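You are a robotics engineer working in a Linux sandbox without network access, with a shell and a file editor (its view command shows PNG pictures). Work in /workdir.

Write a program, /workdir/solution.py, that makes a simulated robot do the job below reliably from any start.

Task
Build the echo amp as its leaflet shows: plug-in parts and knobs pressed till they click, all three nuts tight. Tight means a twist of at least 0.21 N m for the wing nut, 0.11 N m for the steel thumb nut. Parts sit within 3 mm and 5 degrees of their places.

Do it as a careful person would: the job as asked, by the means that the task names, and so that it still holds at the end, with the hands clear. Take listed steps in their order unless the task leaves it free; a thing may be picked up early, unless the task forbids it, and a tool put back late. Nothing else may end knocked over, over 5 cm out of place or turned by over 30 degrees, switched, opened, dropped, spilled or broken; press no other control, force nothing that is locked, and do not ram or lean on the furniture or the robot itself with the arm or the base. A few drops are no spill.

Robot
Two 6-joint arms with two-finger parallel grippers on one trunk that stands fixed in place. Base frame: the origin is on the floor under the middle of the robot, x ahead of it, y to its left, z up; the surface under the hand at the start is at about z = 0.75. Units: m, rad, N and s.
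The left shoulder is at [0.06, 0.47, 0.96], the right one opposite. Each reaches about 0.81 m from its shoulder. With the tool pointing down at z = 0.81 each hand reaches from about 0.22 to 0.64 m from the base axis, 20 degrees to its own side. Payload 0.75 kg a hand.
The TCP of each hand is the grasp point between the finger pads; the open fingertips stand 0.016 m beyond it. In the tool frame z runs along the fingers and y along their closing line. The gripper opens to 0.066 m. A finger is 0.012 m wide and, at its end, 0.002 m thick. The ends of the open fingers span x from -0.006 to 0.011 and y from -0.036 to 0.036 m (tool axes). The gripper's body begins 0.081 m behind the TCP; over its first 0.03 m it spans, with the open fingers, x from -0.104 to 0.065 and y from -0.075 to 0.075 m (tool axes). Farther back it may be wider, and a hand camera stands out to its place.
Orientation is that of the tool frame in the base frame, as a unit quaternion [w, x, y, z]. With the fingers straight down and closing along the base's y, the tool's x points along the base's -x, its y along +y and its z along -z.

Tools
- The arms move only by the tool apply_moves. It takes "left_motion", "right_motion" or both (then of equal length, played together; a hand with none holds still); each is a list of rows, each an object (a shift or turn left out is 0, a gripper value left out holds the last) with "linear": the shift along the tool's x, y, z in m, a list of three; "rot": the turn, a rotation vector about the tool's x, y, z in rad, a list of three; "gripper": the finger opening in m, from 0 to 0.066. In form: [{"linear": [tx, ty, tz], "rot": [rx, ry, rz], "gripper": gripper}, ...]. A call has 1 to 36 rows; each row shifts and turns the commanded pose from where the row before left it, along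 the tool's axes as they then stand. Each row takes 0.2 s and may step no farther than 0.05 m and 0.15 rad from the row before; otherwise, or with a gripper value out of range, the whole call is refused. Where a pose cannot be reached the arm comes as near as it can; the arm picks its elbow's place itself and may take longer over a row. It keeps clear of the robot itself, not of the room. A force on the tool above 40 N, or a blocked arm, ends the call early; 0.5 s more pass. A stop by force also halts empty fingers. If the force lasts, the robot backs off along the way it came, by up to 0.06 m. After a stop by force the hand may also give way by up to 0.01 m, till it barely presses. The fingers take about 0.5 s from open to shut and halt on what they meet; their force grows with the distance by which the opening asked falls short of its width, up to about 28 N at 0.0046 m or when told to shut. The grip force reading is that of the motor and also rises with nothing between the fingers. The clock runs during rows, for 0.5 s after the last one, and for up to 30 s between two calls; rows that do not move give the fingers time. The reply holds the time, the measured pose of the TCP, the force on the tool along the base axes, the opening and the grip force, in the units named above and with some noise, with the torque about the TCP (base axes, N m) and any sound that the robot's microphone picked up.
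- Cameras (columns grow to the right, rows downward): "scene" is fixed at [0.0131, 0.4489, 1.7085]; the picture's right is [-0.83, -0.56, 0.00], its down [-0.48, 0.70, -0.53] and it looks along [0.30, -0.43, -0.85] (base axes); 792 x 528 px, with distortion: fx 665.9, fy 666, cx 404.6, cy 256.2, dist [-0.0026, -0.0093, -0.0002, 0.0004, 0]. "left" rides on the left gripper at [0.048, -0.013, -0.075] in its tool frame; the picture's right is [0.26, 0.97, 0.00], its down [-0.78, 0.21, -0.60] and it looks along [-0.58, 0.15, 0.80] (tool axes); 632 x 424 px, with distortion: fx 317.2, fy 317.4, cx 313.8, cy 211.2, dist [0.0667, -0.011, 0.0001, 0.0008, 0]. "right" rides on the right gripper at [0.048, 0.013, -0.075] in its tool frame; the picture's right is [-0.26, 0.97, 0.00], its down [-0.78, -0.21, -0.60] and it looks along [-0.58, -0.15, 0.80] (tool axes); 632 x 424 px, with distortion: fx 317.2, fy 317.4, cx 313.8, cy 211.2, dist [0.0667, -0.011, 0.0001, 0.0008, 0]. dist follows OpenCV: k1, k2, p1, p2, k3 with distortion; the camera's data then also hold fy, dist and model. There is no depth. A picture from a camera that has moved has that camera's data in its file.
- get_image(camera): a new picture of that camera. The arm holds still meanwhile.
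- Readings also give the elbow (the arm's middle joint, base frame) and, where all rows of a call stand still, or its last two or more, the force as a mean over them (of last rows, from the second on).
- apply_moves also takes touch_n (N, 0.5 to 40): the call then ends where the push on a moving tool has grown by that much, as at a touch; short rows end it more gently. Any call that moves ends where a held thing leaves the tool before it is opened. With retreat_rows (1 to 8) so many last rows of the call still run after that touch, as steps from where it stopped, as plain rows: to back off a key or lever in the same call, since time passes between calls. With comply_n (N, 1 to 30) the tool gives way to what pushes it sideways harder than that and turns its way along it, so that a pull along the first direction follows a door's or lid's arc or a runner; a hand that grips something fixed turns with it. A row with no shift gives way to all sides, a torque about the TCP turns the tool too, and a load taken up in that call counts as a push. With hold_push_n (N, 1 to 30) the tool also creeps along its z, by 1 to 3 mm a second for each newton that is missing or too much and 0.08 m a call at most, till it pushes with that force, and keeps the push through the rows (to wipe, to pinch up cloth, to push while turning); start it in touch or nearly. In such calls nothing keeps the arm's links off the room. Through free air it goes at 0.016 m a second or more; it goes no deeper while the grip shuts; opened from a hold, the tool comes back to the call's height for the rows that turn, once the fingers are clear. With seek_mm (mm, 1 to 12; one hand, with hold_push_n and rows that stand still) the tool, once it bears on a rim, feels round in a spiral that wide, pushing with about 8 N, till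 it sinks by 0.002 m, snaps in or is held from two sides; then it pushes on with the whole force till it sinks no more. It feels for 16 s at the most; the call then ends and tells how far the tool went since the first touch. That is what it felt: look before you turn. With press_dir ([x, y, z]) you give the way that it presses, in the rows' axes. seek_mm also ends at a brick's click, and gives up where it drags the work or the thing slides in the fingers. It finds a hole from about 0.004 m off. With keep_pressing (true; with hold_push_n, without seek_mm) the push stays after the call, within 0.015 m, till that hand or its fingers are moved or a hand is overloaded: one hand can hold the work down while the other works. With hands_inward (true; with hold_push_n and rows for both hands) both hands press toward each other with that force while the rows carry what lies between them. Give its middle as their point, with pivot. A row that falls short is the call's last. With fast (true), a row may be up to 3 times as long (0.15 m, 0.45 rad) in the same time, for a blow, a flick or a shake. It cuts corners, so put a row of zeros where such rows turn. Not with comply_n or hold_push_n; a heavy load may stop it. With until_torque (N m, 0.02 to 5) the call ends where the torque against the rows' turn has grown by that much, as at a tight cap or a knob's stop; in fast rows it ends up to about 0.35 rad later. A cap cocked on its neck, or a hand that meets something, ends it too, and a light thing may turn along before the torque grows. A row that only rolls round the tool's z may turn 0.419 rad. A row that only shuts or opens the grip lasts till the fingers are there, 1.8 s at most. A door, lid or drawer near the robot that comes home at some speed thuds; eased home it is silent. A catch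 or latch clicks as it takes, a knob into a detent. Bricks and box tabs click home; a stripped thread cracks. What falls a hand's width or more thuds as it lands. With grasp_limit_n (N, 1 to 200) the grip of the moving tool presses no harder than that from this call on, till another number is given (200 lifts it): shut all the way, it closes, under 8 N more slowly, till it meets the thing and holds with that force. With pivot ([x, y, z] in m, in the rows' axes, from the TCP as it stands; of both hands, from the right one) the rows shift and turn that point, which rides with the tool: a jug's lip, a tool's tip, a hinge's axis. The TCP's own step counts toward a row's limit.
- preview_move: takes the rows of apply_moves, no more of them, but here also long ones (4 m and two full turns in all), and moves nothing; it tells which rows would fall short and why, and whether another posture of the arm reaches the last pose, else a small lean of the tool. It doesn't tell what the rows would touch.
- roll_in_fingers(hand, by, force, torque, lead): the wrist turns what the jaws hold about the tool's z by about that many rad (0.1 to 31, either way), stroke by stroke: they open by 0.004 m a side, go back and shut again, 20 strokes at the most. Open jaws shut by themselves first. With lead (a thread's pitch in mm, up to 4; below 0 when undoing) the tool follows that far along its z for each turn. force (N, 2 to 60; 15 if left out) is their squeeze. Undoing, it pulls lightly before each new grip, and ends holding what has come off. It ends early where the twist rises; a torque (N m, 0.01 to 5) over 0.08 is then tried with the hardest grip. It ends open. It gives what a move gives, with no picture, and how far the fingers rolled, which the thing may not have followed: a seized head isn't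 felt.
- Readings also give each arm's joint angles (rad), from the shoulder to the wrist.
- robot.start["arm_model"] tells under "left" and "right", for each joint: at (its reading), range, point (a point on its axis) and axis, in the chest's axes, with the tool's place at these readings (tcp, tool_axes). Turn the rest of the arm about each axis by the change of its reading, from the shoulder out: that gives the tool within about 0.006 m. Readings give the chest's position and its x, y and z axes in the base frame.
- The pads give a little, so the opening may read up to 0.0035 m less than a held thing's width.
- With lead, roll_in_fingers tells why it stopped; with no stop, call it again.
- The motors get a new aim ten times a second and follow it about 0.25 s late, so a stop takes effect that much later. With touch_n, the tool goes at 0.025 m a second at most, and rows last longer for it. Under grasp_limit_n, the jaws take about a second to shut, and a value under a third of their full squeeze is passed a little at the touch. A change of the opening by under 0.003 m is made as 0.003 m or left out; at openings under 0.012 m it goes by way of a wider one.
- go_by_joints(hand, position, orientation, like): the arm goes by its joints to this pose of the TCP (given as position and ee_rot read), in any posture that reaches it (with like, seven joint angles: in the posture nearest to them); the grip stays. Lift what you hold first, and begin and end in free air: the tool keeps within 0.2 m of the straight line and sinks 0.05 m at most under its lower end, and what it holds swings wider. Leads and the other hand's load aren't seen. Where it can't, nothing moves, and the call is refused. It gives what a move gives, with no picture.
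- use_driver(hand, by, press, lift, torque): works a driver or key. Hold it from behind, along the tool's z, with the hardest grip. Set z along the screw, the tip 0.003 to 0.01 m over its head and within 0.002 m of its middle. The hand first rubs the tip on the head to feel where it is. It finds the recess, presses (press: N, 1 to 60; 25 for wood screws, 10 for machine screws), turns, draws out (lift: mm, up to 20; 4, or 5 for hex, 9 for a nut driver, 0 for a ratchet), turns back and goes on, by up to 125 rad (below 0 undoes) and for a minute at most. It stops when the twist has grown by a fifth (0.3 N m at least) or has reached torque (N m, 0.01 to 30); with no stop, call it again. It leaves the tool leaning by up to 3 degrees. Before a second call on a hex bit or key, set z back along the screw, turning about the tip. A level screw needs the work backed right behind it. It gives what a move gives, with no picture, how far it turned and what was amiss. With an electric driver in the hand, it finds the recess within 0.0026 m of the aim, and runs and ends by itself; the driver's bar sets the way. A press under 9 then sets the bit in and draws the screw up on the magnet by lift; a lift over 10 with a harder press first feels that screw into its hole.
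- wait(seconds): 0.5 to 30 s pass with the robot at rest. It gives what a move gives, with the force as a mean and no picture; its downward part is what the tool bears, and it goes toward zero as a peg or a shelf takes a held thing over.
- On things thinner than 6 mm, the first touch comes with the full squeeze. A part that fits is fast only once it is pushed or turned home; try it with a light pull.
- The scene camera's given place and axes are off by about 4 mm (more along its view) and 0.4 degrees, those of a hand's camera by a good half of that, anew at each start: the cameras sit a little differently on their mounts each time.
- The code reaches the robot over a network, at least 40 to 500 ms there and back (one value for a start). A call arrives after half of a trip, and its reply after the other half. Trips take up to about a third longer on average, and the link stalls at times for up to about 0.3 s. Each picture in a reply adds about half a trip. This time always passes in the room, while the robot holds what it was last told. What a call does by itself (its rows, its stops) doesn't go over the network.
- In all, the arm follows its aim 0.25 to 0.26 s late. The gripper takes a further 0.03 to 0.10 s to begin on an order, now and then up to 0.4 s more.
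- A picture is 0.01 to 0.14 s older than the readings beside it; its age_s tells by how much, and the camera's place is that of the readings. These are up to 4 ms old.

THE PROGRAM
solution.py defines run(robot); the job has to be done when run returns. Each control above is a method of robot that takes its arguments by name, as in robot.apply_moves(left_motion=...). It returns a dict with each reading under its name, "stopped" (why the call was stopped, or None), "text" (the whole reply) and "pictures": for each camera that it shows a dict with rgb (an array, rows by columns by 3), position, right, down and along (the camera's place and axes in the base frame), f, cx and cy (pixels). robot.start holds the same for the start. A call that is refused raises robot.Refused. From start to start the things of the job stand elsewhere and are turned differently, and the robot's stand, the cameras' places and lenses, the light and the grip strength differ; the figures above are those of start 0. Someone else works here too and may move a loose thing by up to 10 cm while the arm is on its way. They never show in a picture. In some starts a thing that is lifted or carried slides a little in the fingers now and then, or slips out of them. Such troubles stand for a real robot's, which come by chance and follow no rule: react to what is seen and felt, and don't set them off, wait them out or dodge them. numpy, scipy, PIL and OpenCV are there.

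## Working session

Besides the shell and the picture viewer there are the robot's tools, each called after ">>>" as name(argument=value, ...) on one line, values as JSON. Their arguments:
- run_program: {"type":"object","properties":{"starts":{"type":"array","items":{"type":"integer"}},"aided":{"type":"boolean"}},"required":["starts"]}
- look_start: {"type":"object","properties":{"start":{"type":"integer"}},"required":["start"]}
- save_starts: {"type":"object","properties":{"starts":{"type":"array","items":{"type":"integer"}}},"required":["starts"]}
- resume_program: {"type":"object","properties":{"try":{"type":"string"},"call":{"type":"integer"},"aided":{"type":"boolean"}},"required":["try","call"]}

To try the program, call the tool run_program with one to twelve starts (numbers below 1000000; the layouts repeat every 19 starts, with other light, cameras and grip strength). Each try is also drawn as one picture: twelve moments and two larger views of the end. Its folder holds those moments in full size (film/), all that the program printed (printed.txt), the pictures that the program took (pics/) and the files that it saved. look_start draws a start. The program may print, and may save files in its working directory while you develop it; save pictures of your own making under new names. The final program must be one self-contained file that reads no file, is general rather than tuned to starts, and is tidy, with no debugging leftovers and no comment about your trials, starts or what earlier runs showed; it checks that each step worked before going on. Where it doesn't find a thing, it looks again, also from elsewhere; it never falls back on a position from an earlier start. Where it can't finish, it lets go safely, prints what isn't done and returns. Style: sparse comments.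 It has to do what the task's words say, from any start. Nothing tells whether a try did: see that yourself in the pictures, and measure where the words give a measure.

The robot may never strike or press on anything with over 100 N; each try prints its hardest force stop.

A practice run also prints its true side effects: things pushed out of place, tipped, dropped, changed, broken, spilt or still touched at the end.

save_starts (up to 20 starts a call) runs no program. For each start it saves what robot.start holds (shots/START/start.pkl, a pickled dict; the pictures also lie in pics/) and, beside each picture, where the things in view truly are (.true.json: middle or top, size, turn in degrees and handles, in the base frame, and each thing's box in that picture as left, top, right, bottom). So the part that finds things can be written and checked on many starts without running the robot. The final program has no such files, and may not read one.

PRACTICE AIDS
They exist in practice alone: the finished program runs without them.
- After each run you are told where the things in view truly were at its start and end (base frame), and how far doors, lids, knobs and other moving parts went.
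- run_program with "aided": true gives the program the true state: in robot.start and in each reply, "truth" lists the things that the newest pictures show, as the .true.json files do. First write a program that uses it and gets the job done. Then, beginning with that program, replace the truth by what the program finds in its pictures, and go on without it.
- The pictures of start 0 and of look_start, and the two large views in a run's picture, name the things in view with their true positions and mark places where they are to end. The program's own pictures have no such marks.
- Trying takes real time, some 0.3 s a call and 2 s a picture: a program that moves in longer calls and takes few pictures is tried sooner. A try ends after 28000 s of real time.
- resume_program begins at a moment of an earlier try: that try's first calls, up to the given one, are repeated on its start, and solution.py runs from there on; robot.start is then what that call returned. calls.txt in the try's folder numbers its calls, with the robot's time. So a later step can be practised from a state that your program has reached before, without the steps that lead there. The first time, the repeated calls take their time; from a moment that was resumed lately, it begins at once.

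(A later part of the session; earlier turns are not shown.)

```bash
cd /workdir/dev; cat src/p1_geom.py src/p2_parts.py
```

```text
"""Builds the echo amp. Lengths are in mm, angles in rad, poses are 4 x 4 matrices."""
import itertools
from collections import namedtuple
from contextlib import suppress
from operator import itemgetter

import cv2
import numpy as np
from scipy.linalg import block_diag
from scipy.spatial import ConvexHull
from scipy.spatial.transform import Rotation

DEG = np.pi / 180
X, Y, Z = 0, 1, 2
UP = np.array([0.0, 0.0, 1.0])
TABLE_Z = 750.0
HANDS = ("left", "right")
first = itemgetter(0)


class Failed(Exception):
    """A step did not work out."""


class Stopped(Failed):
    """The robot ended a move early."""


# ---------------------------------------------------------------- geometry

def norm(v):
    return np.sqrt((np.asarray(v, float) ** 2).sum(-1))


def unit(v):
    v = np.asarray(v, float)
    return v / np.maximum(norm(v), 1e-12)[..., None]


def wrap(angle, period=2 * np.pi):
    return (angle + period / 2) % period - period / 2


def turn(vector):
    return cv2.Rodrigues(np.asarray(vector, float))[0]


def turn_vector(R):
    return Rotation.from_matrix(R).as_rotvec()


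def about(axis, angle):
    angle = np.asarray(angle, float)
    i, j = (axis + 1) % 3, (axis + 2) % 3
    R = np.zeros(angle.shape + (3, 3))
    R[..., axis, axis] = 1
    R[..., i, i] = R[..., j, j] = np.cos(angle)
    R[..., j, i], R[..., i, j] = np.sin(angle), -np.sin(angle)
    return R


def skew(v):
    return np.array([[0, -v[2], v[1]], [v[2], 0, -v[0]], [-v[1], v[0], 0]])


def pose(p=(0, 0, 0), R=np.eye(3)):
    T = np.zeros(np.broadcast_shapes(np.shape(p)[:-1], np.shape(R)[:-2]) + (4, 4))
    T[..., :3, :3], T[..., :3, 3], T[..., 3, 3] = R, p, 1
    return T


def spin(angle):
    return pose(R=about(Z, angle))


def inverse(T):
    return pose(-T[:3, :3].T @ T[:3, 3], T[:3, :3].T)


def apply(T, points):
    return np.asarray(points, float) @ T[:3, :3].T + T[:3, 3]


def placed(poses, points):
    """The points as each of the poses puts them."""
    return points @ np.swapaxes(poses[:, :3, :3], 1, 2) + poses[:, None, :3, 3]


def shifted(T, shift):
    return pose(T[..., :3, 3] + shift, T[..., :3, :3])


def raised(T, height):
    return shifted(T, height * UP)


def nudged(T, twist):
    """T shifted by twist[:3] and turned about its own origin by twist[3:], both in outer axes."""
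    return pose(T[:3, 3] + twist[:3], turn(twist[3:]) @ T[:3, :3])


def twist_between(A, B):
    return np.r_[B[:3, 3] - A[:3, 3], turn_vector(B[:3, :3] @ A[:3, :3].T)]


def lever(origin, point):
    """Maps a twist about origin to the same twist about point."""
    A = np.eye(6)
    A[:3, 3:] = -skew(np.asarray(point) - origin)
    return A


def spread(shift, angle):
    """Covariance of a twist from deviations in mm and degrees."""
    return np.diag(np.r_[np.ones(3) * shift, np.ones(3) * angle * DEG] ** 2)


def yaw_of(T):
    return np.arctan2(T[1, 0], T[0, 0])


def tilt_of(T):
    return np.arccos(np.clip(T[..., 2, 2], -1, 1))


class Shape:
    """A body made of convex solids, with sample points on its edges."""

    PLANES = 8

    def __init__(self, step):
        self.step = step
        self.solids, self.hulls, self.edges, self.drums = [], [], [], []

    def count(self, length):
        return max(1, int(round(length / self.step)))

    def line(self, a, b):
        a, b = np.array(a, float), np.array(b, float)
        n = self.count(norm(b - a))
        share = (np.arange(n)[:, None] + 0.7) / (n + 0.4)
        self.edges.append(np.c_[a + share * (b - a), np.tile(unit(b - a), (n, 1))])

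    def circle(self, x, y, z, r):
        a = np.linspace(0, 2 * np.pi, max(10, self.count(2 * np.pi * r)), endpoint=False)
        c, s = np.cos(a), np.sin(a)
        self.edges.append(np.c_[x + r * c, y + r * s, z + 0 * a, -s, c, 0 * a])

    def add(self, planes, corners, colour, drum=(0, 0, 1e4, 0)):
        planes = np.array(planes, float)
        planes = planes[np.arange(self.PLANES) % len(planes)]
        corners = np.array(corners, float)
        self.solids.append((planes, drum, colour, corners.min(0), corners.max(0)))
        self.hulls.append(corners)

    def box(self, x, y, width, depth, z0, z1, colour, edges=True):
        low, high = (x - width / 2, y - depth / 2, z0), (x + width / 2, y + depth / 2, z1)
        planes = np.r_[np.c_[np.eye(3), high], -np.c_[np.eye(3), low]]
        corners = np.array(list(itertools.product(*zip(low, high))))
        self.add(planes, corners, colour)
        for i, bit in itertools.product(range(8), (1, 2, 4)):
            if edges and not i & bit and (z1 - z0 > 0.5 or i & 1):
                self.line(corners[i], corners[i | bit])

    def drum(self, x, y, r, z0, z1, colour, bore=0, rims=(0, 1), sides=True):
        corners = [(x + r * np.cos(a), y + r * np.sin(a), z) for a in np.arange(12) * np.pi / 6 for z in (z0, z1)]
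        self.add([(0, 0, 1, z1), (0, 0, -1, -z0)], corners, colour, (x, y, r, bore))
        for end in rims:
            self.circle(x, y, (z0, z1)[end], r)
        if bore:
            self.circle(x, y, z1, bore)
        if sides:
            n = self.count(z1 - z0)
            self.drums += [(x, y, z0 + (k + 0.7) / (n + 0.4) * (z1 - z0), r) for k in range(n)]

    def spot(self, x, y, r, z, colour):
        self.drum(x, y, r, z, z + 0.02, colour, rims=(1,), sides=False)

    def frame(self, x, y, width, depth, wall, z0, z1, colour):
        for s in (-1, 1):
            self.box(x + s * (width - wall) / 2, y, wall, depth, z0, z1, colour, False)
            self.box(x, y + s * (depth - wall) / 2, width, wall, z0, z1, colour, False)
        for inset, z in itertools.product((0, wall), (z0, z1)):
            ring = [(x + i * (width / 2 - inset), y + j * (depth / 2 - inset), z)
                    for i, j in ((-1, -1), (1, -1), (1, 1), (-1, 1))]
            for k in range(4):
                self.line(ring[k - 1], ring[k])
                if z == z0 and not inset:
                    self.line(ring[k], (*ring[k][:2], z1))

    def wedge(self, corners, colour):
        planes = np.unique(ConvexHull(corners).equations.round(6), axis=0)
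        self.add(planes * (1, 1, 1, -1), corners, colour)

    def done(self):
        planes, drums, colours, low, high = (np.array(a, float) for a in zip(*self.solids))
        self.planes, self.tubes, self.colours = planes, drums, colours
        self.centres, self.radii = (low + high) / 2, norm(high - low) / 2
        largest = ((high - low) * np.roll(high - low, 1, 1)).sum(1).argmax()
        self.colour, self.heart = colours[largest], self.centres[largest]
        self.low, self.high = low.min(0), high.max(0)
        self.middle, self.radius = (self.low + self.high) / 2, norm(self.high - self.low) / 2
        self.edges = np.vstack(self.edges) if self.edges else np.zeros((0, 6))
        self.points = self.edges[::len(self.edges) // 150 + 1, :3]
        self.drums = np.array(self.drums, float).reshape(-1, 4)
        return self

    def footprint(self, margin=0.0, count=2):
        """Points round the rectangle that the upright body stands in."""
        xs, ys = (np.linspace(self.low[k] - margin, self.high[k] + margin, count) for k in (X, Y))
        return np.array([(x, y, 0) for x in xs for y in ys if x in xs[[0, -1]] or y in ys[[0, -1]]])

    def outline(self, eye):
        """Edge points and their tangents, with the drums' silhouettes as seen from eye."""
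        rows = [self.edges]
        to_eye = eye[:2] - self.drums[:, :2]
        bearing = np.arctan2(to_eye[:, 1], to_eye[:, 0])
        half = np.arccos(np.minimum(self.drums[:, 3] / np.maximum(norm(to_eye), 1e-6), 1))
        for a in (bearing - half, bearing + half):
            points = self.drums[:, :3] + self.drums[:, 3:] * np.c_[np.cos(a), np.sin(a), 0 * a]
            rows.append(np.c_[points, np.tile(UP, (len(a), 1))])
        rows = np.vstack(rows)
        return rows[:, :3], rows[:, 3:]

    def cast(self, eye, rays):
        """First hits of unit rays: which rays, how far, on which solid, with which normal."""
        offset = self.centres - eye
        along = rays @ offset.T
        i, j = np.nonzero((offset ** 2).sum(1) - along ** 2 < self.radii ** 2)
        d, planes, rows = rays[i], self.planes[j], np.arange(len(i))
        rate = np.einsum("pkc,pc->pk", planes[..., :3], d) + 1e-12
        t = (self.planes[..., 3] - self.planes[..., :3] @ eye)[j] / rate
        entries = np.where(rate < 0, t, -np.inf)
        face = entries.argmax(1)
        enter, leave = entries[rows, face], np.where(rate > 0, t, np.inf).min(1)
        normal = planes[rows, face, :3]
        start, flat = eye[:2] - self.tubes[j, :2], d[:, :2]
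        a, b = (flat ** 2).sum(1) + 1e-12, (start * flat).sum(1)
        base = b * b - a * (start ** 2).sum(1)
        outer, inner = (np.sqrt(np.maximum(base + a * self.tubes[j, k] ** 2, 0)) for k in (2, 3))
        on_side = (-b - outer) / a > enter
        enter, leave = np.maximum(enter, (-b - outer) / a), np.minimum(leave, (-b + outer) / a)
        in_bore = np.abs(enter * a + b) < inner
        enter = np.where(in_bore, (-b + inner) / a, enter)
        radial = unit(np.c_[start + enter[:, None] * flat, 0 * a])
        normal = np.where(in_bore[:, None], -radial, np.where(on_side[:, None], radial, normal))
        hit = np.nonzero((enter < leave) & (enter > 0))[0]
        hit = hit[np.lexsort((enter[hit], i[hit]))]
        hit = hit[np.diff(i[hit], prepend=-1) > 0]
        return i[hit], enter[hit], j[hit], normal[hit]


# ---------------------------------------------------------------- the kit

# Colours are red, green, blue and the finish: 1 mirrors its surroundings, -1 is rounded and shows no creases.
BENCH = (215, 202, 172, 0)
BLACK = (45, 44, 44, 0)
WHITE = (235, 230, 222, 0)
STEEL = (175, 175, 172, 1)
PLATE = (150, 155, 160, 1)
SILVER = (190, 192, 190, 1)
BORE = (75, 70, 55, 0)
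BRASS = (190, 140, 45, 0)
COPPER = (190, 95, 35, -1)
GREEN = (52, 105, 67, 0)
POT = (55, 125, 92, 0)
BLUE = (60, 110, 210, 0)
NAVY = (52, 66, 125, 0)
RED = (205, 60, 52, 0)
BROWN = (185, 125, 60, 0)
ORANGE = (250, 160, 60, 0)
YELLOW = (225, 200, 50, 0)

POST = (-62, 30)
STUDS = [(-88, -16), (88, -16)]
SHAFTS = [(x, -46) for x in (-57, -19, 19, 57)]
SOCKETS = {"sink": (2, 18, 44.6, 18.6, BLACK), "relay": (41, 14, 19.6, 23.5, BLACK),
           "blue": (-12, -10, 11.5, 30.5, BLUE), "red": (14, -10, 11.5, 30.5, RED),
           "fuse": (39, -10, 23.6, 9.7, WHITE)}
CAP_SOCKETS = [(-40, 13), (-40, -11)]


def chassis_shape():
    s = Shape(3.0)
    s.box(0, 0, 207, 138.6, 6.6, 7, PLATE)
    s.frame(0, 0, 200, 132, 2.4, 7, 13.1, PLATE)
    s.step = 1.5
    for i, j in itertools.product((-1, 0, 1), (-1, 1)):
        s.drum(34 + 53 * i, 30 + 22 * j, 4, 7, 17.1, WHITE)
    for i in (-1, 1):
        s.drum(34 + 53 * i, 8, 1.85, 17.1, 21.5, WHITE, rims=())
        s.drum(71 * i, -40, 1.85, 30, 34, WHITE, rims=())
    for i in (-1, 0, 1):
        s.box(71 * i, -46, 7.9, 23.9, 7, 30, WHITE)
    for x, y in STUDS:
        s.drum(x, y, 3.8, 7, 59.6, BRASS)
        s.drum(x, y, 2.45, 59.6, 72, STEEL, rims=())
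    s.drum(*POST, 8.05, 7, 25, BLACK, rims=(0,))
    s.drum(*POST, 4.5, 25, 31, BLACK, rims=(), sides=False)
    s.drum(*POST, 2.85, 31, 53, STEEL, rims=())
    return s.done()


def main_shape():
    s = Shape(2.0)
    s.box(0, 0, 116, 55.8, 0, 1.6, GREEN)
    for i in (-1, 1):
        s.spot(53 * i, -22, 2.2, 1.6, SILVER)
    for x, y in CAP_SOCKETS:
        s.drum(x, y, 10.55, 1.6, 6.25, BLACK, bore=8.25)
    for x, y, width, depth, colour in SOCKETS.values():
        s.frame(x, y, width, depth, 1.95, 1.6, 6.25, colour)
    return s.done()


def tone_shape():
    s = Shape(2.0)
    s.box(0, 0, 152, 26, 0, 1.6, BROWN)
    for i in (-1, 1):
        s.spot(71 * i, 6, 2.25, 1.6, SILVER)
    for x, _ in SHAFTS:
        s.box(x, 0, 13.5, 13.5, 1.6, 11.4, POT)
        s.drum(x, 0, 3, 11.4, 45, STEEL)
    s.box(0, 9.4, 14, 5, 1.6, 7.6, WHITE)
    return s.done()


def hood_shape():
    s = Shape(4.0)
    s.box(0, 0, 205, 137.2, 0, 54, NAVY)
    s.step = 1.5
    for x, y in SHAFTS:
        s.spot(x, y, 4.7, 54, (12, 12, 14, 1))
    for x, y in STUDS:
        s.spot(x, y, 3.55, 54, (12, 12, 14, 1))
    for i in (-1, 1):
        s.drum(42 * i, 6, 4.6, 54, 76, STEEL, rims=(0,))
    s.box(0, 6, 84, 9.2, 79.5, 88.5, STEEL, False)
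    return s.done()


def ring_shape():
    s = Shape(2.0)
    s.drum(0, 0, 28, 7, 18, YELLOW)
    s.drum(0, 0, 27.9, 7.1, 21, COPPER, rims=(), sides=False)
    s.drum(0, 0, 27.1, 2.6, 24.2, COPPER, rims=(1,), sides=False)
    s.drum(0, 0, 21, 0, 26, COPPER, rims=(), sides=False)
    return s.done()


def disc_shape():
    s = Shape(1.5)
    s.drum(0, 0, 23, 0, 2, STEEL, rims=(1,), sides=False)
    s.drum(0, 0, 8, 2, 8.7, STEEL)
    s.spot(0, 0, 3.45, 8.7, BORE)
    return s.done()


def wing_shape():
    s = Shape(1.2)
    s.drum(0, 0, 6.5, 0, 9, STEEL)
    s.spot(0, 0, 3.2, 9, BORE)
    for i in (-1, 1):
        s.box(11 * i, 0, 10, 2.4, 3, 13, STEEL)
    return s.done()


def nut_shape():
    s = Shape(1.2)
    s.drum(0, 0, 6.95, 0, 10, STEEL)
    s.spot(0, 0, 2.8, 10, BORE)
    return s.done()


def knob_shape():
    s = Shape(1.2)
    s.drum(0, 0, 9.5, 0, 14.8, BLACK)
    s.drum(0, 0, 8.6, 14.8, 16, BLACK, rims=(), sides=False)
    s.spot(0, 0, 7.55, 16, SILVER)
    return s.done()


def cap_shape():
    s = Shape(1.2)
    s.drum(0, 0, 7.9, 0.4, 25.3, NAVY)
    s.drum(0, 0, 6.9, 0, 25.95, NAVY, rims=(), sides=False)
    s.spot(0, 0, 6.0, 26, SILVER)
    return s.done()


def relay_shape():
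    s = Shape(1.2)
    s.box(0, 0, 15, 18.8, 0, 16.8, ORANGE)
    return s.done()


def fuse_shape():
    s = Shape(1.2)
    s.box(0, 0, 18.8, 4.8, 0, 17, YELLOW)
    for i in (-1, 1):
        s.box(5 * i, 0, 3.2, 1.7, 17, 17.05, SILVER)
    return s.done()


def sink_shape():
    s = Shape(2.0)
    s.box(0, 0, 40, 2.9, 0, 32, STEEL)
    for x in np.linspace(-19.4, 19.4, 9):
        s.box(x, 0, 1.26, 14, 0, 32, STEEL)
    return s.done()


def module_shape(colour, chip):
    s = Shape(1.2)
    s.box(0, 0, 7, 26, 0, 9, BLACK)
    s.box(0, 0, 1.6, 26, 9, 31, colour)
    s.box(0, 0, 5.2, 12, 15, 25.5, chip)
    return s.done()


# A finger's cross sections from its tip back: z, x from and to, and its inner and outer face.
FINGER = [(16, -1.3, 7.5, 0, 2), (-15, -12.5, 15, 3, 15.1), (-45, -26, 29, 3, 27), (-78, -26, 29, 0, 30)]


def finger_shape(side, margin):
    s = Shape(1.5)
    rings = [[(x, side * u, z + margin) for x in (x0 - margin, x1 + margin) for u in (inner, outer + margin)]
             for z, x0, x1, inner, outer in FINGER]
    for near, far in zip(rings, rings[1:]):
        s.wedge(near + far, BLACK)
    for k in (0, 3):
        s.line(rings[0][k], rings[1][k])
    s.line(rings[0][0], rings[0][2])
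    return s.done()


TIP = 16.0
PINCH = np.array([3.0, 0.0, 11.0])
DOWN = np.diag([-1.0, 1.0, -1.0])
YAWS = spin(np.arange(24) * np.pi / 12)
MAKESHIFT = 5.0
LEANS = (0, 8, -8, 16, -16, 24, -24, 32, -32, 40, -40, 48, -48)


Pinch = namedtuple("Pinch", "point heading width fine cant slack", defaults=(0, 0, 9))
Grip = namedtuple("Grip", "T width fine slack")


class Kind:
    """A sort of part. The perch is the height of its stand; the badge holds silver points of its top, and plain points."""

    def __init__(self, name, shape, turns, pinches, lies=False, weight=0.0, ahead=3.0, perch=0.0, badge=None):
        self.name, self.shape, self.weight, self.perch, self.badge = name, shape, weight, perch, badge
        self.turns = spin(np.arange(turns) * 2 * np.pi / turns)
        self.rests = [np.eye(4)] + ([pose((0, 0, shape.high[Y]), about(X, np.pi / 2))] if lies else [])
        self.poses = np.concatenate([YAWS[:24 // turns]] + [YAWS @ rest for rest in self.rests[1:]])
        self.poses = shifted(self.poses, self.poses[:, :3, :3] @ shape.middle * (-1, -1, 0))
        self.grips = []

        def add(rest, pinch, flips=(0, 180), leans=LEANS):
            for flip, lean in itertools.product(flips, leans):
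                R = about(Z, (pinch.heading + flip - 90) * DEG) @ DOWN @ about(X, pinch.cant * DEG) @ about(Y, lean * DEG)
                T = pose(apply(rest, pinch.point) - R @ (ahead, 0, PINCH[Z]), R)
                T = raised(T, max(0.8 - perch - apply(T, [(-2, 0, TIP), (8, 0, TIP)])[:, Z].min(), 0))
                self.grips.append(Grip(inverse(rest) @ T, pinch.width, pinch.fine, pinch.slack))

        for pinch in pinches:
            add(self.rests[0], pinch, (0, 180)[:1 + turns % 2], LEANS[:9 if lies else None])
        for rest in self.rests[1:]:
            width, _, length = shape.high - shape.low
            add(rest, pinches[0])
            add(rest, Pinch(shape.middle, 90, length, 1), leans=LEANS[:1 if turns > 2 else None])
            for side in (-1, 1):
                add(rest, Pinch(shape.middle, side * np.arctan2(length, width) / DEG, np.hypot(width, length), MAKESHIFT))
        self.tools, self.widths, self.fines, _ = (np.array(column) for column in zip(*self.grips))

    def resting(self, T):
        """The nearest pose in which the part rests."""
        rest = spin(yaw_of(T)) @ max(self.rests, key=lambda rest: rest[Z, :3] @ T[Z, :3])
        return shifted(rest, (*(apply(T, self.shape.middle) - apply(rest, self.shape.middle))[:2], TABLE_Z + self.perch))


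CHASSIS = Kind("chassis", chassis_shape(), 1, [Pinch((0, -46, 22), 0, 8), Pinch((0, -46, 22), 90, 24, 1.5)])
RING = Kind("ring transformer", ring_shape(), 24, [Pinch((0, 0, 13), 0, 56)], weight=2.0)
DISC = Kind("clamp disc", disc_shape(), 24, [Pinch((0, 0, 7.8), 0, 16)])
WING = Kind("wing nut", wing_shape(), 2, [Pinch((0, 0, 8), 90, 13), Pinch((0, 0, 9), 0, 32, 2)]
            + [Pinch((0, 0, 8), 90 + off, 13, MAKESHIFT + abs(off) / 20) for off in (-42, -25, 25, 42)], ahead=1.0)
TONE = Kind("tone board", tone_shape(), 1, [Pinch((x, 0, 8), 90, 13.5) for x in (-19, 19)], perch=1.0)
MAIN = Kind("main board", main_shape(), 1, [Pinch((14, 0, 2.5), 90, 56), Pinch((1, -20, 7.9), 0, 37.5, 4, slack=4.5)]
            + [Pinch((14, 0, -0.4), 90, 56, 0.5, cant) for cant in (-8, 8)], perch=11.0)
CAP = Kind("capacitor", cap_shape(), 24, [Pinch((0, 0, 17), 0, 16)], lies=True,
           badge=([(x, y, 26) for x in (-2, 2) for y in (-2, 2)], [(x, 7, z) for x in (-3, 3) for z in (6, 20)]))
RELAY = Kind("relay", relay_shape(), 2, [Pinch((0, 0, 12), 0, 15), Pinch((0, 0, 12), 90, 19)]
             + [Pinch((0, 0, 10), heading, 24, MAKESHIFT) for heading in (-51, 51)])
FUSE = Kind("fuse", fuse_shape(), 2, [Pinch((0, 0, 12), 0, 19), Pinch((0, 0, 12), 90, 5)], lies=True,
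            badge=([(x, 0, 17) for x in (-5.6, -4.4, 4.4, 5.6)], [(x, 0, 17) for x in (-1.5, -0.5, 0.5, 1.5)]))
SINK = Kind("heat sink", sink_shape(), 2, [Pinch((0, 0, 21), 0, 40), Pinch((0, 0, 24), 90, 14)], lies=True)
MODULE_PINCHES = [Pinch((0, 0, 22), 0, 5), Pinch((0, 0, 24), 90, 24)]
BLUE_MODULE = Kind("blue module", module_shape(BLUE, BLACK), 2, MODULE_PINCHES, perch=4.0)
RED_MODULE = Kind("red module", module_shape(RED, SILVER), 2, MODULE_PINCHES, perch=4.0)
HOOD = Kind("hood", hood_shape(), 1, [Pinch((0, 6, 83), 90, 9)], weight=2.5)
NUT = Kind("thumb nut", nut_shape(), 24, [Pinch((0, 0, 6.5), 0, 14)], ahead=1.0)
KNOB = Kind("knob", knob_shape(), 24, [Pinch((0, 0, 9), 0, 19)])
# In the order in which they are looked for.
KIT = {HOOD: 1, MAIN: 1, TONE: 1, RING: 1, SINK: 1, DISC: 1, BLUE_MODULE: 1, RED_MODULE: 1, RELAY: 1, CAP: 2, FUSE: 1,
       KNOB: 4, WING: 1, NUT: 2}
```

```bash
cd /workdir/dev; cat src/p3_vision.py src/p4_filter.py src/p5_arm.py
```

```text
# ---------------------------------------------------------------- seeing

# Stresses differences of hue over those of brightness, which shadows make too.
HUES = np.float32(np.eye(3) - 0.67 * np.outer(unit(BENCH[:3]), unit(BENCH[:3])))


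def shade(rgb):
    """Two hues and the brightness of colours, as logarithms against the table's."""
    logs = np.log((np.asarray(rgb, np.float32)[..., :3] + 14) / (np.float32(BENCH[:3]) + 14))
    return logs @ np.float32([[1, 0, 1 / 3], [-1, -1, 1 / 3], [0, 1, 1 / 3]])


def strangeness(shades):
    """From 0 for bare table, lit or in shadow, to 1 for anything else."""
    light = np.maximum(shades[..., 2] - 0.15, 0) / 0.08 + np.maximum(-0.55 - shades[..., 2], 0) / 0.2
    return 1 - np.exp(-(((shades[..., 0] / 0.04) ** 2 + (shades[..., 1] / 0.06) ** 2) ** 2 + light ** 2))


def likeness(shades, colour):
    """How well shades of a picture pass for a colour."""
    colour = np.asarray(colour, np.float32)
    own, mirrors = shade(colour), colour[..., 3] > 0
    hue = np.where(mirrors, 0.16, 0.13 + 0.3 * np.hypot(own[..., 0], own[..., 1]))
    off = shades - own
    light = np.where(mirrors, np.where(off[..., 2] > 0, 0.2, 1.1), 0.65)
    return np.exp(-(off[..., 0] ** 2 + off[..., 1] ** 2) / hue ** 2 - (off[..., 2] / light) ** 2)


def pixel_grid(columns, rows):
    return np.stack(np.meshgrid(columns, rows), -1).astype(np.float32)


class Lens:
    def __init__(self, picture):
        self.focal = np.array([picture["f"], picture.get("fy", picture["f"])], float)
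        self.centre = np.array([picture["cx"], picture["cy"]], float)
        self.dist = np.array(picture.get("dist", np.zeros(5)), float)
        self.size = np.array(picture["rgb"].shape[1::-1])

    def bend(self, n):
        k1, k2, p1, p2, k3 = self.dist
        x, y = n[..., 0], n[..., 1]
        r2 = np.minimum(x * x + y * y, 3.0)
        gain = 1 + r2 * (k1 + r2 * (k2 + r2 * k3))
        return np.stack([x * gain + 2 * p1 * x * y + p2 * (r2 + 2 * x * x),
                         y * gain + 2 * p2 * x * y + p1 * (r2 + 2 * y * y)], -1)

    def project(self, points):
        return self.bend(points[..., :2] / np.maximum(points[..., 2:], 1.0)) * self.focal + self.centre

    def rays(self, pixels):
        target = (np.asarray(pixels, float) - self.centre) / self.focal
        n = target
        for _ in range(4):
            n = n + target - self.bend(n)
        return unit(np.concatenate([n, np.ones_like(n[..., :1])], -1))

    def inside(self, pixels, margin=2):
        return ((pixels > margin) & (pixels < self.size - 1 - margin)).all(-1)


def sample(image, pixels):
    pixels = np.asarray(pixels, np.float32)
    return cv2.remap(image, pixels[..., 0], pixels[..., 1], cv2.INTER_LINEAR, borderMode=cv2.BORDER_CONSTANT)


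class Fit:
    """A pose found in a picture, with what the picture alone tells about it."""

    def __init__(self, T, info=None, pull=None, share=0.0, count=0):
        self.T, self.share, self.count = T, share, count
        self.info = np.zeros((6, 6)) if info is None else info
        self.pull = np.zeros(6) if pull is None else pull


class View:
    """A picture, the pose of its camera and the bodies (shape, pose) of the hand that took it."""

    def __init__(self, picture, camera, own=(), gain=(1, 1, 1)):
        self.lens, self.camera, self.own = Lens(picture), camera, list(own)
        self.gain = self.balance(picture["rgb"], np.float32(gain))
        self.image = picture["rgb"] * self.gain
        self.slopes = [cv2.Scharr(self.image, -1, dx, 1 - dx, scale=1 / 32) for dx in (1, 0)]

    def balance(self, rgb, gain):
        """The gains that give the table its known colour."""
        pixels = pixel_grid(*(np.arange(4, size, 8) for size in self.lens.size))
        x, y, _ = self.on_level(pixels, TABLE_Z).T
        colours = rgb[4::8, 4::8][((x > 260) & (x < 560) & (y > -540) & (y < 430)).T]
        for tolerance in (0.14, 0.06, 0.03):
            shades = shade(colours * gain)
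            bare = (norm(shades[:, :2]) < tolerance) & (shades[:, 2] > -0.6)
            if bare.sum() > 200:
                gain = gain * np.float32(BENCH[:3] / np.median(colours[bare] * gain, axis=0))
        return gain

    def project(self, points):
        return self.lens.project(apply(inverse(self.camera), points))

    def rays(self, pixels):
        return self.lens.rays(pixels) @ self.camera[:3, :3].T

    def on_level(self, pixels, z):
        rays, eye = self.rays(pixels), self.camera[:3, 3]
        return eye + rays * (z - eye[2]) / np.minimum(rays[..., 2:], -1e-3)

    def shows(self, point, radius=0.0):
        local = apply(inverse(self.camera), point)
        return local[Z] > 20 and self.lens.inside(self.lens.project(local), -radius * self.lens.focal[0] / local[Z])

    def hand_bodies(self):
        return [(shape, self.camera @ T) for shape, T in self.own]

    def cover(self, bodies):
        """Marks the pixels that these bodies or the hand cover."""
        mask = np.zeros(self.lens.size[::-1], np.uint8)
        for shape, T in list(bodies) + self.hand_bodies():
            for hull in shape.hulls if self.shows(apply(T, shape.middle), 1.7 * shape.radius) else ():
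                cv2.fillConvexPoly(mask, cv2.convexHull(self.project(apply(T, hull)).round().astype(np.int32)), 1)
        return mask

    def render(self, rays, bodies):
        """Along each ray: the distance, the index of the body (-1 for the table) and its colour."""
        eye = self.camera[:3, 3]
        depth, index = np.full(len(rays), 1e5), np.full(len(rays), -1)
        colour = np.tile(np.array(BENCH, float), (len(rays), 1))
        for k, (shape, T) in enumerate(bodies):
            offset = apply(T, shape.middle) - eye
            near = np.nonzero(offset @ offset - (rays @ offset) ** 2 < shape.radius ** 2)[0]
            if len(near):
                i, t, solid, normal = shape.cast(apply(inverse(T), eye), rays[near] @ T[:3, :3])
                front = t < depth[near[i]]
                i = near[i[front]]
                depth[i], index[i], colour[i] = t[front], k, shape.colours[solid[front]]
                colour[i, :3] *= np.where(colour[i, 3] < 0, 0.9, 0.76 + 0.24 * normal[front] @ T[2, :3])[:, None]
        return depth, index, colour

    def normals(self, points, tangents):
        pixels = self.project(points)
        step = self.project(points + 0.1 * tangents) - pixels
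        return pixels, unit(step[:, ::-1] * (1, -1)), 10 * norm(step)

    def edges(self, shape, T, others, most=700):
        """The shape's visible edge points with the step in colour that is expected across them."""
        eye = self.camera[:3, 3]
        local, tangents = shape.outline(apply(inverse(T), eye))
        points = apply(T, local)
        pixels, normals, scale = self.normals(points, tangents @ T[:3, :3].T)
        lot = np.arange(len(points)) * 0.6180339887 % 1
        ahead = (points - eye) @ self.camera[:3, 2] > 20
        keep = np.nonzero(ahead & self.lens.inside(pixels) & (lot < scale * shape.step / 2.5))[0]
        bodies = [(shape, T)] + list(others) + self.hand_bodies()
        depth = self.render(unit(points[keep] - eye), bodies)[0]
        keep = keep[depth > norm(points[keep] - eye) - 0.6]
        keep = keep[np.argsort(lot[keep])[:most]]
        sides = pixels[keep] + normals[keep] * np.array([1.0, -1.0])[:, None, None]
        depth, index, colour = self.render(self.rays(sides.reshape(-1, 2)), bodies)
        depth, index, colour = depth.reshape(2, -1), index.reshape(2, -1), colour.reshape(2, -1, 4)
        step = colour[0, :, :3] - colour[1, :, :3]
        shiny = (colour[..., 3].max(0) > 0) | ((index > len(others)).any(0) & (norm(step) < 110))
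        hidden = ((index > 0) & (depth < norm(points[keep] - eye) - 2)).any(0)
        good = (norm(step) > 8) & ~hidden
        sure = np.where(shiny | (norm(step) < 45), 0, norm(step) / (norm(step @ HUES) ** 2 + 1))[:, None] * (step @ HUES)
        self.kept = keep[good]
        return local[keep[good]], tangents[keep[good]], sure[good]

    def response(self, pixels, normals, sure):
        """Strength of the expected edge at pixels (edges by places by 2)."""
        slope = sum(sample(s, pixels) * n[:, None, None] for s, n in zip(self.slopes, normals.T.astype(np.float32)))
        hues = slope @ HUES
        size, hue_size = (np.sqrt(np.einsum("npc,npc->np", s, s)) for s in (slope, hues))
        signed = np.einsum("npc,nc->np", hues, sure.astype(np.float32))
        return np.where(sure.any(1)[:, None], np.maximum(1.4 * signed - 0.4 * hue_size * norm(sure)[:, None], 0), size)

    def best_shift(self, pixels, normals, sure, reach):
        """The shift in the picture, within reach pixels, under which the edges match best."""
        pick = np.arange(0, len(pixels), max(1, len(pixels) // 110))
        pixels, normals, sure = pixels[pick], normals[pick], sure[pick]
        steps = np.arange(-reach, reach + 0.1, 1.5 if reach < 25 else 2.0)
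        shifts = np.stack(np.meshgrid(steps, steps), -1).reshape(-1, 2)
        shifts = shifts[norm(shifts) <= reach]
        spots = pixels[:, None] + shifts
        strength = self.response(spots, normals, sure)
        across = self.response(spots, normals[:, ::-1] * (1, -1), 0 * sure)
        strength = np.maximum(strength - 0.6 * across, 0)
        score = (strength / (strength + 8)).mean(0) * (1 - 0.1 * (norm(shifts) / reach) ** 2)
        return shifts[score.argmax()], score.max()

    def jacobian(self, points, origin):
        """How pixels move under a twist about origin."""
        local = apply(inverse(self.camera), points)
        n = local[:, :2] / local[:, 2:]
        axes = self.camera[:3, :3].T
        scale = self.lens.focal * (1 + 2 * self.lens.dist[0] * (n ** 2).sum(1, keepdims=True)) / local[:, 2:]
        by_shift = (axes[:2] - n[..., None] * axes[2]) * scale[..., None]
        return np.concatenate([by_shift, np.cross((points - origin)[:, None], by_shift)], 2)

    def track(self, shape, prior, cov, others=(), reach=0, start=None):
        """Fits the shape's edges to the picture; cov is the covariance of a twist away from prior."""
        T = prior if start is None else start
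        stiffness = np.linalg.inv(cov + spread(0.01, 0.005))
        fit = Fit(T)
        for radius in ([0] if reach else []) + ([8.0] if reach > 12 and shape.radius > 50 else []) + [4.0, 2.5, 1.6]:
            if radius != 1.6:
                local, tangents, sure = self.edges(shape, T, others, 700 if radius == 2.5 else 300)
            if len(local) < 8:
                return Fit(T)
            points = apply(T, local)
            pixels, normals, _ = self.normals(points, tangents @ T[:3, :3].T)
            J = self.jacobian(points, T[:3, 3])
            away = twist_between(prior, T)
            if not radius:
                shift, _ = self.best_shift(pixels, normals, sure, reach)
                J = J.reshape(-1, 6) / np.sqrt(len(local))
                want = np.tile(shift, len(local)) / np.sqrt(len(local))
                T = nudged(T, np.linalg.solve(J.T @ J + stiffness, J.T @ want - stiffness @ away))
                continue
            J = np.einsum("nc,ncj->nj", normals, J)
            offsets = np.arange(-radius - 0.5, radius + 0.6, 0.5)
            strength = self.response(pixels[:, None] + offsets[:, None] * normals[:, None], normals, sure)
            left, mid, right = strength[:, :-2], strength[:, 1:-1], strength[:, 2:]
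            peaks = np.where((mid >= left) & (mid > right), mid / (mid + 8), 0)
            places = offsets[1:-1] + 0.25 * (right - left) / np.maximum(2 * mid - left - right, 1e-3)
            twist, rows = np.zeros(6), np.arange(len(local))
            for width in np.linspace(radius, 0.35 * radius, 5):
                miss = places - (J @ twist)[:, None]
                merit = peaks ** 2 / (1 + (miss / width) ** 2) ** 2
                best = merit.argmax(1)
                weight, found = 2 * merit[rows, best], np.where(peaks[rows, best] > 0, places[rows, best], 0)
                info, pull = J.T @ (J * weight[:, None]), J.T @ (weight * found)
                twist = np.linalg.solve(info + stiffness, pull - stiffness @ away)
            T = nudged(T, twist)
            matched = (np.abs(found - J @ twist) < 1.0) & (peaks[rows, best] > 0.3)
            share = np.average(matched, weights=np.where(sure.any(1), 1, 0.4))
            fit = Fit(T, info, pull - info @ twist, share, int(matched.sum()))
            fit.debug = (self.kept, pixels + normals * found[:, None], normals, weight, matched)
        return fit


# ---------------------------------------------------------------- knowing where things are

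class Filter:
    """One Kalman filter over the errors of the arms and the poses of all things."""

    def __init__(self):
        self.cov, self.frames = np.zeros((0, 0)), []

    def add(self, frame, cov):
        start = len(self.cov)
        self.cov = block_diag(self.cov, cov)
        self.frames.append(frame)
        return slice(start, len(self.cov))

    def doubt(self, H):
        return H @ self.cov @ H.T

    def update(self, H, info, pull):
        """Takes in a measurement of H @ state, given as information matrix and vector."""
        cross = self.cov @ H.T
        gain = cross @ np.linalg.inv(np.eye(len(H)) + info @ H @ cross)
        self.cov = self.cov - gain @ info @ cross.T
        self.cov = (self.cov + self.cov.T) / 2
        step = gain @ pull
        for frame in self.frames:
            frame.correct(step[frame.slot])

    def remap(self, slot, rows, noise):
        """The state in slot becomes rows @ state, plus noise."""
        F = np.eye(len(self.cov))
        F[slot] = rows
        self.cov = F @ self.cov @ F.T
        self.cov[slot, slot] += noise


class Frame:
    """A pose that rides on a parent frame, or stands in the room."""

    def __init__(self, kalman, parent, local, cov):
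        self.kalman, self.parent, self.local = kalman, parent, local
        self.slot = kalman.add(self, cov)

    @property
    def T(self):
        return self.parent.T @ self.local if self.parent else self.local

    @property
    def place(self):
        return self.T[:3, 3]

    def axes(self):
        return np.kron(np.eye(2), self.parent.T[:3, :3] if self.parent else np.eye(3))

    def jacobian(self):
        J = np.zeros((6, len(self.kalman.cov)))
        if self.parent:
            J = lever(self.parent.place, self.place) @ self.parent.jacobian()
        J[:, self.slot] += self.axes()
        return J

    def against(self, other, point=None):
        """How the state moves this frame as seen from the other: a twist about point, in room axes."""
        point = self.place if point is None else point
        J = lever(self.place, point) @ self.jacobian()
        return J - lever(other.place, point) @ other.jacobian() if other else J

    def correct(self, step):
        self.local = nudged(self.local, step)

    def attach(self, parent):
        rows, T = self.against(parent), self.T
        self.parent, self.local = parent, inverse(parent.T) @ T if parent else T
        self.kalman.remap(self.slot, self.axes().T @ rows, 0)

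    def reset(self, parent, local, cov):
        self.parent, self.local = parent, local
        self.kalman.remap(self.slot, 0, cov)

    def loosen(self, cov):
        """Adds doubt, given in room axes."""
        self.kalman.cov[self.slot, self.slot] += self.axes().T @ cov @ self.axes()


# ---------------------------------------------------------------- the arms

UPPER_ARM = np.array([59.55, 0.0, 300.0])
FOREARM, HAND_LENGTH = 300.0, 199.7
LOWEST = np.array([-3.0, -1.7, 0.0, -3.0, 0.25, -3.0])
HIGHEST = np.array([3.0, 1.2, 3.05, 3.0, 2.17, 3.0])
STRETCH = norm(UPPER_ARM) + FOREARM
WOBBLE = spread(0.25, 0.06)
HOP = 12.0
SWAY = 0.02
# A joint trails its aim by the sag, and by the friction band against its motion.
SAG = np.array([0, -18, -8, 0, 0, 0]) * 1e-3
BAND = np.array([2.5, 14, 9, 5, 5, 4]) * 1e-3
STIFFNESS = np.array([43, 265, 106, 10.4, 37, 10.4]) * 1e3


def chain(q):
    """Tool poses from the shoulder for joint angles (..., 6), with the joints' points and axes."""
    waist = about(Z, q[..., 0])
    fore = waist @ about(Y, q[..., 1] + q[..., 2])
    rolled = fore @ about(Z, q[..., 3])
    hand = rolled @ about(Y, q[..., 4]) @ about(Z, q[..., 5])
    elbow = waist @ about(Y, q[..., 1]) @ UPPER_ARM
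    wrist = elbow + FOREARM * fore[..., Z]
    points = np.stack([0 * elbow, 0 * elbow, elbow, wrist, wrist, wrist], -2)
    axes = np.stack([waist[..., Z], waist[..., Y], waist[..., Y], fore[..., Z], rolled[..., Y], hand[..., Z]], -2)
    return pose(wrist + HAND_LENGTH * hand[..., Z], hand), points, axes


def joints_for(T):
    """Joint angles for tool poses from the shoulder, and the reach to spare (below 0: out of reach)."""
    wrist = T[..., :3, 3] - HAND_LENGTH * T[..., :3, Z]
    upper, bend = norm(UPPER_ARM), np.arctan2(UPPER_ARM[X], UPPER_ARM[Z])
    elbow = np.arccos(np.clip((norm(wrist) ** 2 - upper ** 2 - FOREARM ** 2) / (2 * upper * FOREARM), -1, 1))
    waist = np.arctan2(wrist[..., Y], wrist[..., X])
    shoulder = np.arctan2(norm(wrist[..., :2]), wrist[..., Z]) - bend
    shoulder = shoulder - np.arctan2(FOREARM * np.sin(elbow), upper + FOREARM * np.cos(elbow))
    M = np.swapaxes(about(Z, waist) @ about(Y, shoulder + elbow + bend), -1, -2) @ T[..., :3, :3]
    q = np.stack([waist, shoulder, elbow + bend, np.arctan2(M[..., 1, 2], M[..., 0, 2]),
                  np.arccos(np.clip(M[..., 2, 2], -1, 1)), np.arctan2(M[..., 2, 1], -M[..., 2, 0])], -1)
    return q, np.minimum(STRETCH - norm(wrist), 200 * np.minimum(q - LOWEST, HIGHEST - q).min(-1))


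def camera_pose(picture):
    u, _, vt = np.linalg.svd(np.array([picture[k] for k in ("right", "down", "along")], float).T)
    return pose(1000 * np.array(picture["position"], float), u @ vt)


class Arm(Frame):
    """An arm as the frame of its tool. Its state: joint offsets, joint sag and what those leave unexplained."""

    def __init__(self, robot, kalman, name):
        self.robot, self.kalman, self.name, self.parent = robot, kalman, name, None
        start = robot.start
        model, chest = start["arm_model"][name], 1000 * np.array(start["chest position"])
        self.shoulder = 1000 * np.array(model["point"][1]) + chest.round()
        self.signs = np.array([-1, 1, 1, -1, 1, -1]) if name == "left" else np.ones(6)
        self.state = np.zeros(18)
        sag = np.array([0, 0.08, 0.2, 0.5, 0.5, 0]) * DEG
        self.slot = kalman.add(self, block_diag(np.eye(6) * (1.5 * DEG) ** 2, np.diag(sag ** 2), WOBBLE))
        self.held, self.hold, self.load, self.opening, self.heard, self.parked = None, None, 0.0, 66.0, "", False
        self.read, self.q, self.lead, self.offset, self.gain = None, None, np.zeros(6), np.zeros(6), (1, 1, 1)
        self.take_in(start)
        self.read = pose(1000 * np.array(model["tcp"]) + chest.round(), Rotation.from_matrix(
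            np.array(model["tool_axes"]).T).as_matrix())
        self.mount = inverse(self.read) @ camera_pose(start["pictures"][name])
        self.aim = self.exact_joints()
        self.camera = Frame(kalman, self, self.mount, spread(2.5, 0.25))
        self.refresh()

    def take_in(self, reply):
        w, x, y, z = reply[f"{self.name}_ee_rot"]
        self.reply = reply
        self.q = np.array(reply[f"{self.name}_joint angles"])[[0, 1, 3, 4, 5, 6]] * self.signs
        self.gap = 1000 * reply[f"{self.name}_finger_gap"]
        self.force = np.array(reply[f"{self.name}_contact_force"])
        self.moved_to(pose(1000 * np.array(reply[f"{self.name}_position"]), Rotation.from_quat([x, y, z, w]).as_matrix()))

    def moved_to(self, read):
        if self.read is not None:
            step = twist_between(self.read, read)
            self.forget(norm(step[:3]) / 150 + norm(step[3:]) / 1.5)
        self.read = read
        self.refresh()

    def forget(self, amount):
        kept, last = np.exp(-amount), slice(self.slot.stop - 6, self.slot.stop)
        self.state[12:] *= kept
        self.kalman.cov[last] *= kept
        self.kalman.cov[:, last] *= kept
        self.kalman.cov[last, last] += (1 - kept ** 2) * WOBBLE

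    def torques(self, q):
        T, points, axes = chain(q)
        masses = [(points[2], 9, 2), (points[3], 6, 3), (apply(T, (-20, 0, -85)), 6, 6), (T[:3, 3], self.load, 6)]
        return sum(weight / 1000 * (axes * np.cross(at - points, -UP)).sum(1) * (np.arange(6) < carriers)
                   for at, weight, carriers in masses)

    def bend(self, q):
        return self.state[:6] + self.state[6:12] * self.torques(q)

    def twists(self, q):
        T, points, axes = chain(q)
        return np.c_[np.cross(axes, T[:3, 3] - points), axes].T

    def refresh(self):
        unread = inverse(chain(self.q)[0]) @ shifted(self.read, -self.shoulder)
        self.local = nudged(shifted(chain(self.q + self.bend(self.q))[0] @ unread, self.shoulder), self.state[12:])

    def jacobian(self):
        J, twists = np.zeros((6, len(self.kalman.cov))), self.twists(self.q + self.bend(self.q))
        J[:, self.slot] = np.c_[twists, twists * self.torques(self.q), np.eye(6)]
        return J

    def correct(self, step):
        self.state += step
        self.refresh()

    def exact_joints(self):
        """The joint readings, made finer by the pose reading."""
        weight = np.r_[np.full(3, 1 / 0.04), np.full(3, 1 / 6e-4)]
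        J = self.twists(self.q) * weight[:, None]
        miss = twist_between(shifted(chain(self.q)[0], self.shoulder), self.read) * weight
        return self.q + np.linalg.solve(J.T @ J + np.eye(6) / 3e-4 ** 2, J.T @ miss)

    def spare_reach(self, T):
        return joints_for(shifted(T, -self.shoulder))[1]

    def joints(self, T):
        """The joint readings at which the tool truly has this pose."""
        q = joints_for(shifted(nudged(T, -self.state[12:]), -self.shoulder))[0]
        return q - self.bend(q)

    def trail(self, motion):
        return SAG + BAND * np.tanh(motion / 0.006) + self.lean_on(self.load * UP, self.place)

    def call(self, control, **arguments):
        reply = getattr(self.robot, control)(**arguments)
        self.take_in(reply)
        self.heard += "".join(line for line in reply["text"].splitlines() if line.startswith("heard"))
        if reply["stopped"] or "out of reach" in reply["text"]:
            self.aim, self.lead = self.exact_joints(), np.zeros(6)
        if reply["stopped"]:
            raise Stopped(reply["stopped"])

    def follow(self, path, opening=None):
        """Plays joint aims as rows, one after another."""
        aims = [self.aim]
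        for q in path:
            fine = chain(np.linspace(aims[-1], q, 21))[0]
            shift, swing = norm(np.diff(fine[:, :3, 3], axis=0)), norm(np.diff(fine[:, :3, :3], axis=0)).max(1)
            count = int(max(20 * shift.max() / 46, 20 * swing.max() / 0.12, np.abs(q - aims[-1]).max() / 0.14)) + 1
            aims += list(np.linspace(aims[-1], q, count + 1)[1:])
        poses = chain(np.array(aims))[0]
        steps = [inverse(a) @ b for a, b in zip(poses, poses[1:])]
        self.opening = self.opening if opening is None else opening
        rows = [{"linear": (s[:3, 3] / 1000).tolist(), "rot": turn_vector(s[:3, :3]).tolist(),
                 "gripper": float(self.opening) / 1000} for s in steps]
        for k in range(0, len(rows), 36):
            self.aim = aims[min(k + 36, len(rows))]
            self.call("apply_moves", **{f"{self.name}_motion": rows[k:k + 36]})

    def grip(self, opening):
        self.follow([self.aim], opening)

    def line(self, A, B, pace=25.0):
        """Joint angles along a straight way from one true pose to another."""
        step = twist_between(A, B)
        count = int(max(norm(step[:3]) / pace, norm(step[3:]) / 0.1)) + 1
        return [self.joints(nudged(A, step * (k + 1) / count)) for k in range(count)]

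    def go(self, q):
        """One smooth move of the joints to these aims."""
        T = shifted(chain(q)[0], self.shoulder)
        x, y, z, w = Rotation.from_matrix(T[:3, :3]).as_quat()
        before, self.aim = self.aim, q
        try:
            self.call("go_by_joints", hand=self.name, position=(T[:3, 3] / 1000).tolist(),
                      orientation=[w, x, y, z], like=np.insert(q * self.signs, 2, 0).tolist())
        except self.robot.Refused:
            self.aim = before
            self.follow([q, q])

    def reach(self, T):
        q = self.joints(T)
        self.go(q + self.lead + self.trail(q - self.exact_joints()))

    def land(self, T):
        """Comes down to T from a hop in which all joints move. They trail alike each time, so it learns."""
        q = self.joints(T)
        J = (lever(T[:3, 3], apply(T, PINCH)) @ self.twists(q))[:3]
        sway = np.r_[1, -np.linalg.solve(J[:, 1:4], J[:, 0]), 0, 2.5]
        size = self.held.shape.radius if self.held else 1
        up = self.joints(raised(T, HOP)) + SWAY * sway * min(1, 3.2 / np.abs(sway).max(), 80 / size)
        self.go(up + self.lead + self.trail(up - q))
        self.offset = self.lead + self.trail(q - up)
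        self.go(q + self.offset)
        self.lead = np.clip(self.lead + 0.5 * np.clip(q - self.exact_joints(), -0.006, 0.006), -0.012, 0.012)

    def sink(self, depth):
        """Goes on straight down after a landing."""
        q = self.aim - self.offset
        self.go(joints_for(raised(chain(q)[0], -depth))[0] + self.offset)

    def lean_on(self, force, point):
        """Leads the joints so that the tool, where it stands, bears on this point with this force."""
        wrench = np.r_[force, np.cross(point - self.place, force)]
        return self.twists(self.q).T @ wrench / STIFFNESS

    def rise(self, height):
        start, short = self.T, 0.0
        for _ in range(int(height / 40) + 4):
            if self.place[Z] > start[Z, 3] + height - 3:
                return
            part = min(height, self.place[Z] - start[Z, 3] + 40)
            self.reach(raised(start, part + short))
            short = np.clip(short + start[Z, 3] + part - self.place[Z], 0, 15)

    def twist(self, idle, peak, steady):
        """Rolls by half a turn, or up to a peak or steady torque beyond idle. The joint is a spring: its lag tells the torque."""
        start, turned, torques = self.aim, 0.0, []
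        while turned < np.pi:
            turned = min(turned + (0.13 if torques and torques[-1] > 0.6 * peak else 0.45), np.pi)
            self.go(start + turned * np.eye(6)[5])
            torques.append((self.aim - self.exact_joints())[5] * STIFFNESS[5] / 1000 - idle)
            if torques[-1] > peak or len(torques) > 2 and np.mean(torques[-3:]) > steady:
                self.go(np.r_[self.aim[:5], self.exact_joints()[5]])
                break
        return np.array(torques)

    def picture(self):
        picture = self.robot.get_image(camera=self.name)["pictures"][self.name]
        self.moved_to(camera_pose(picture) @ inverse(self.mount))
        return picture
```

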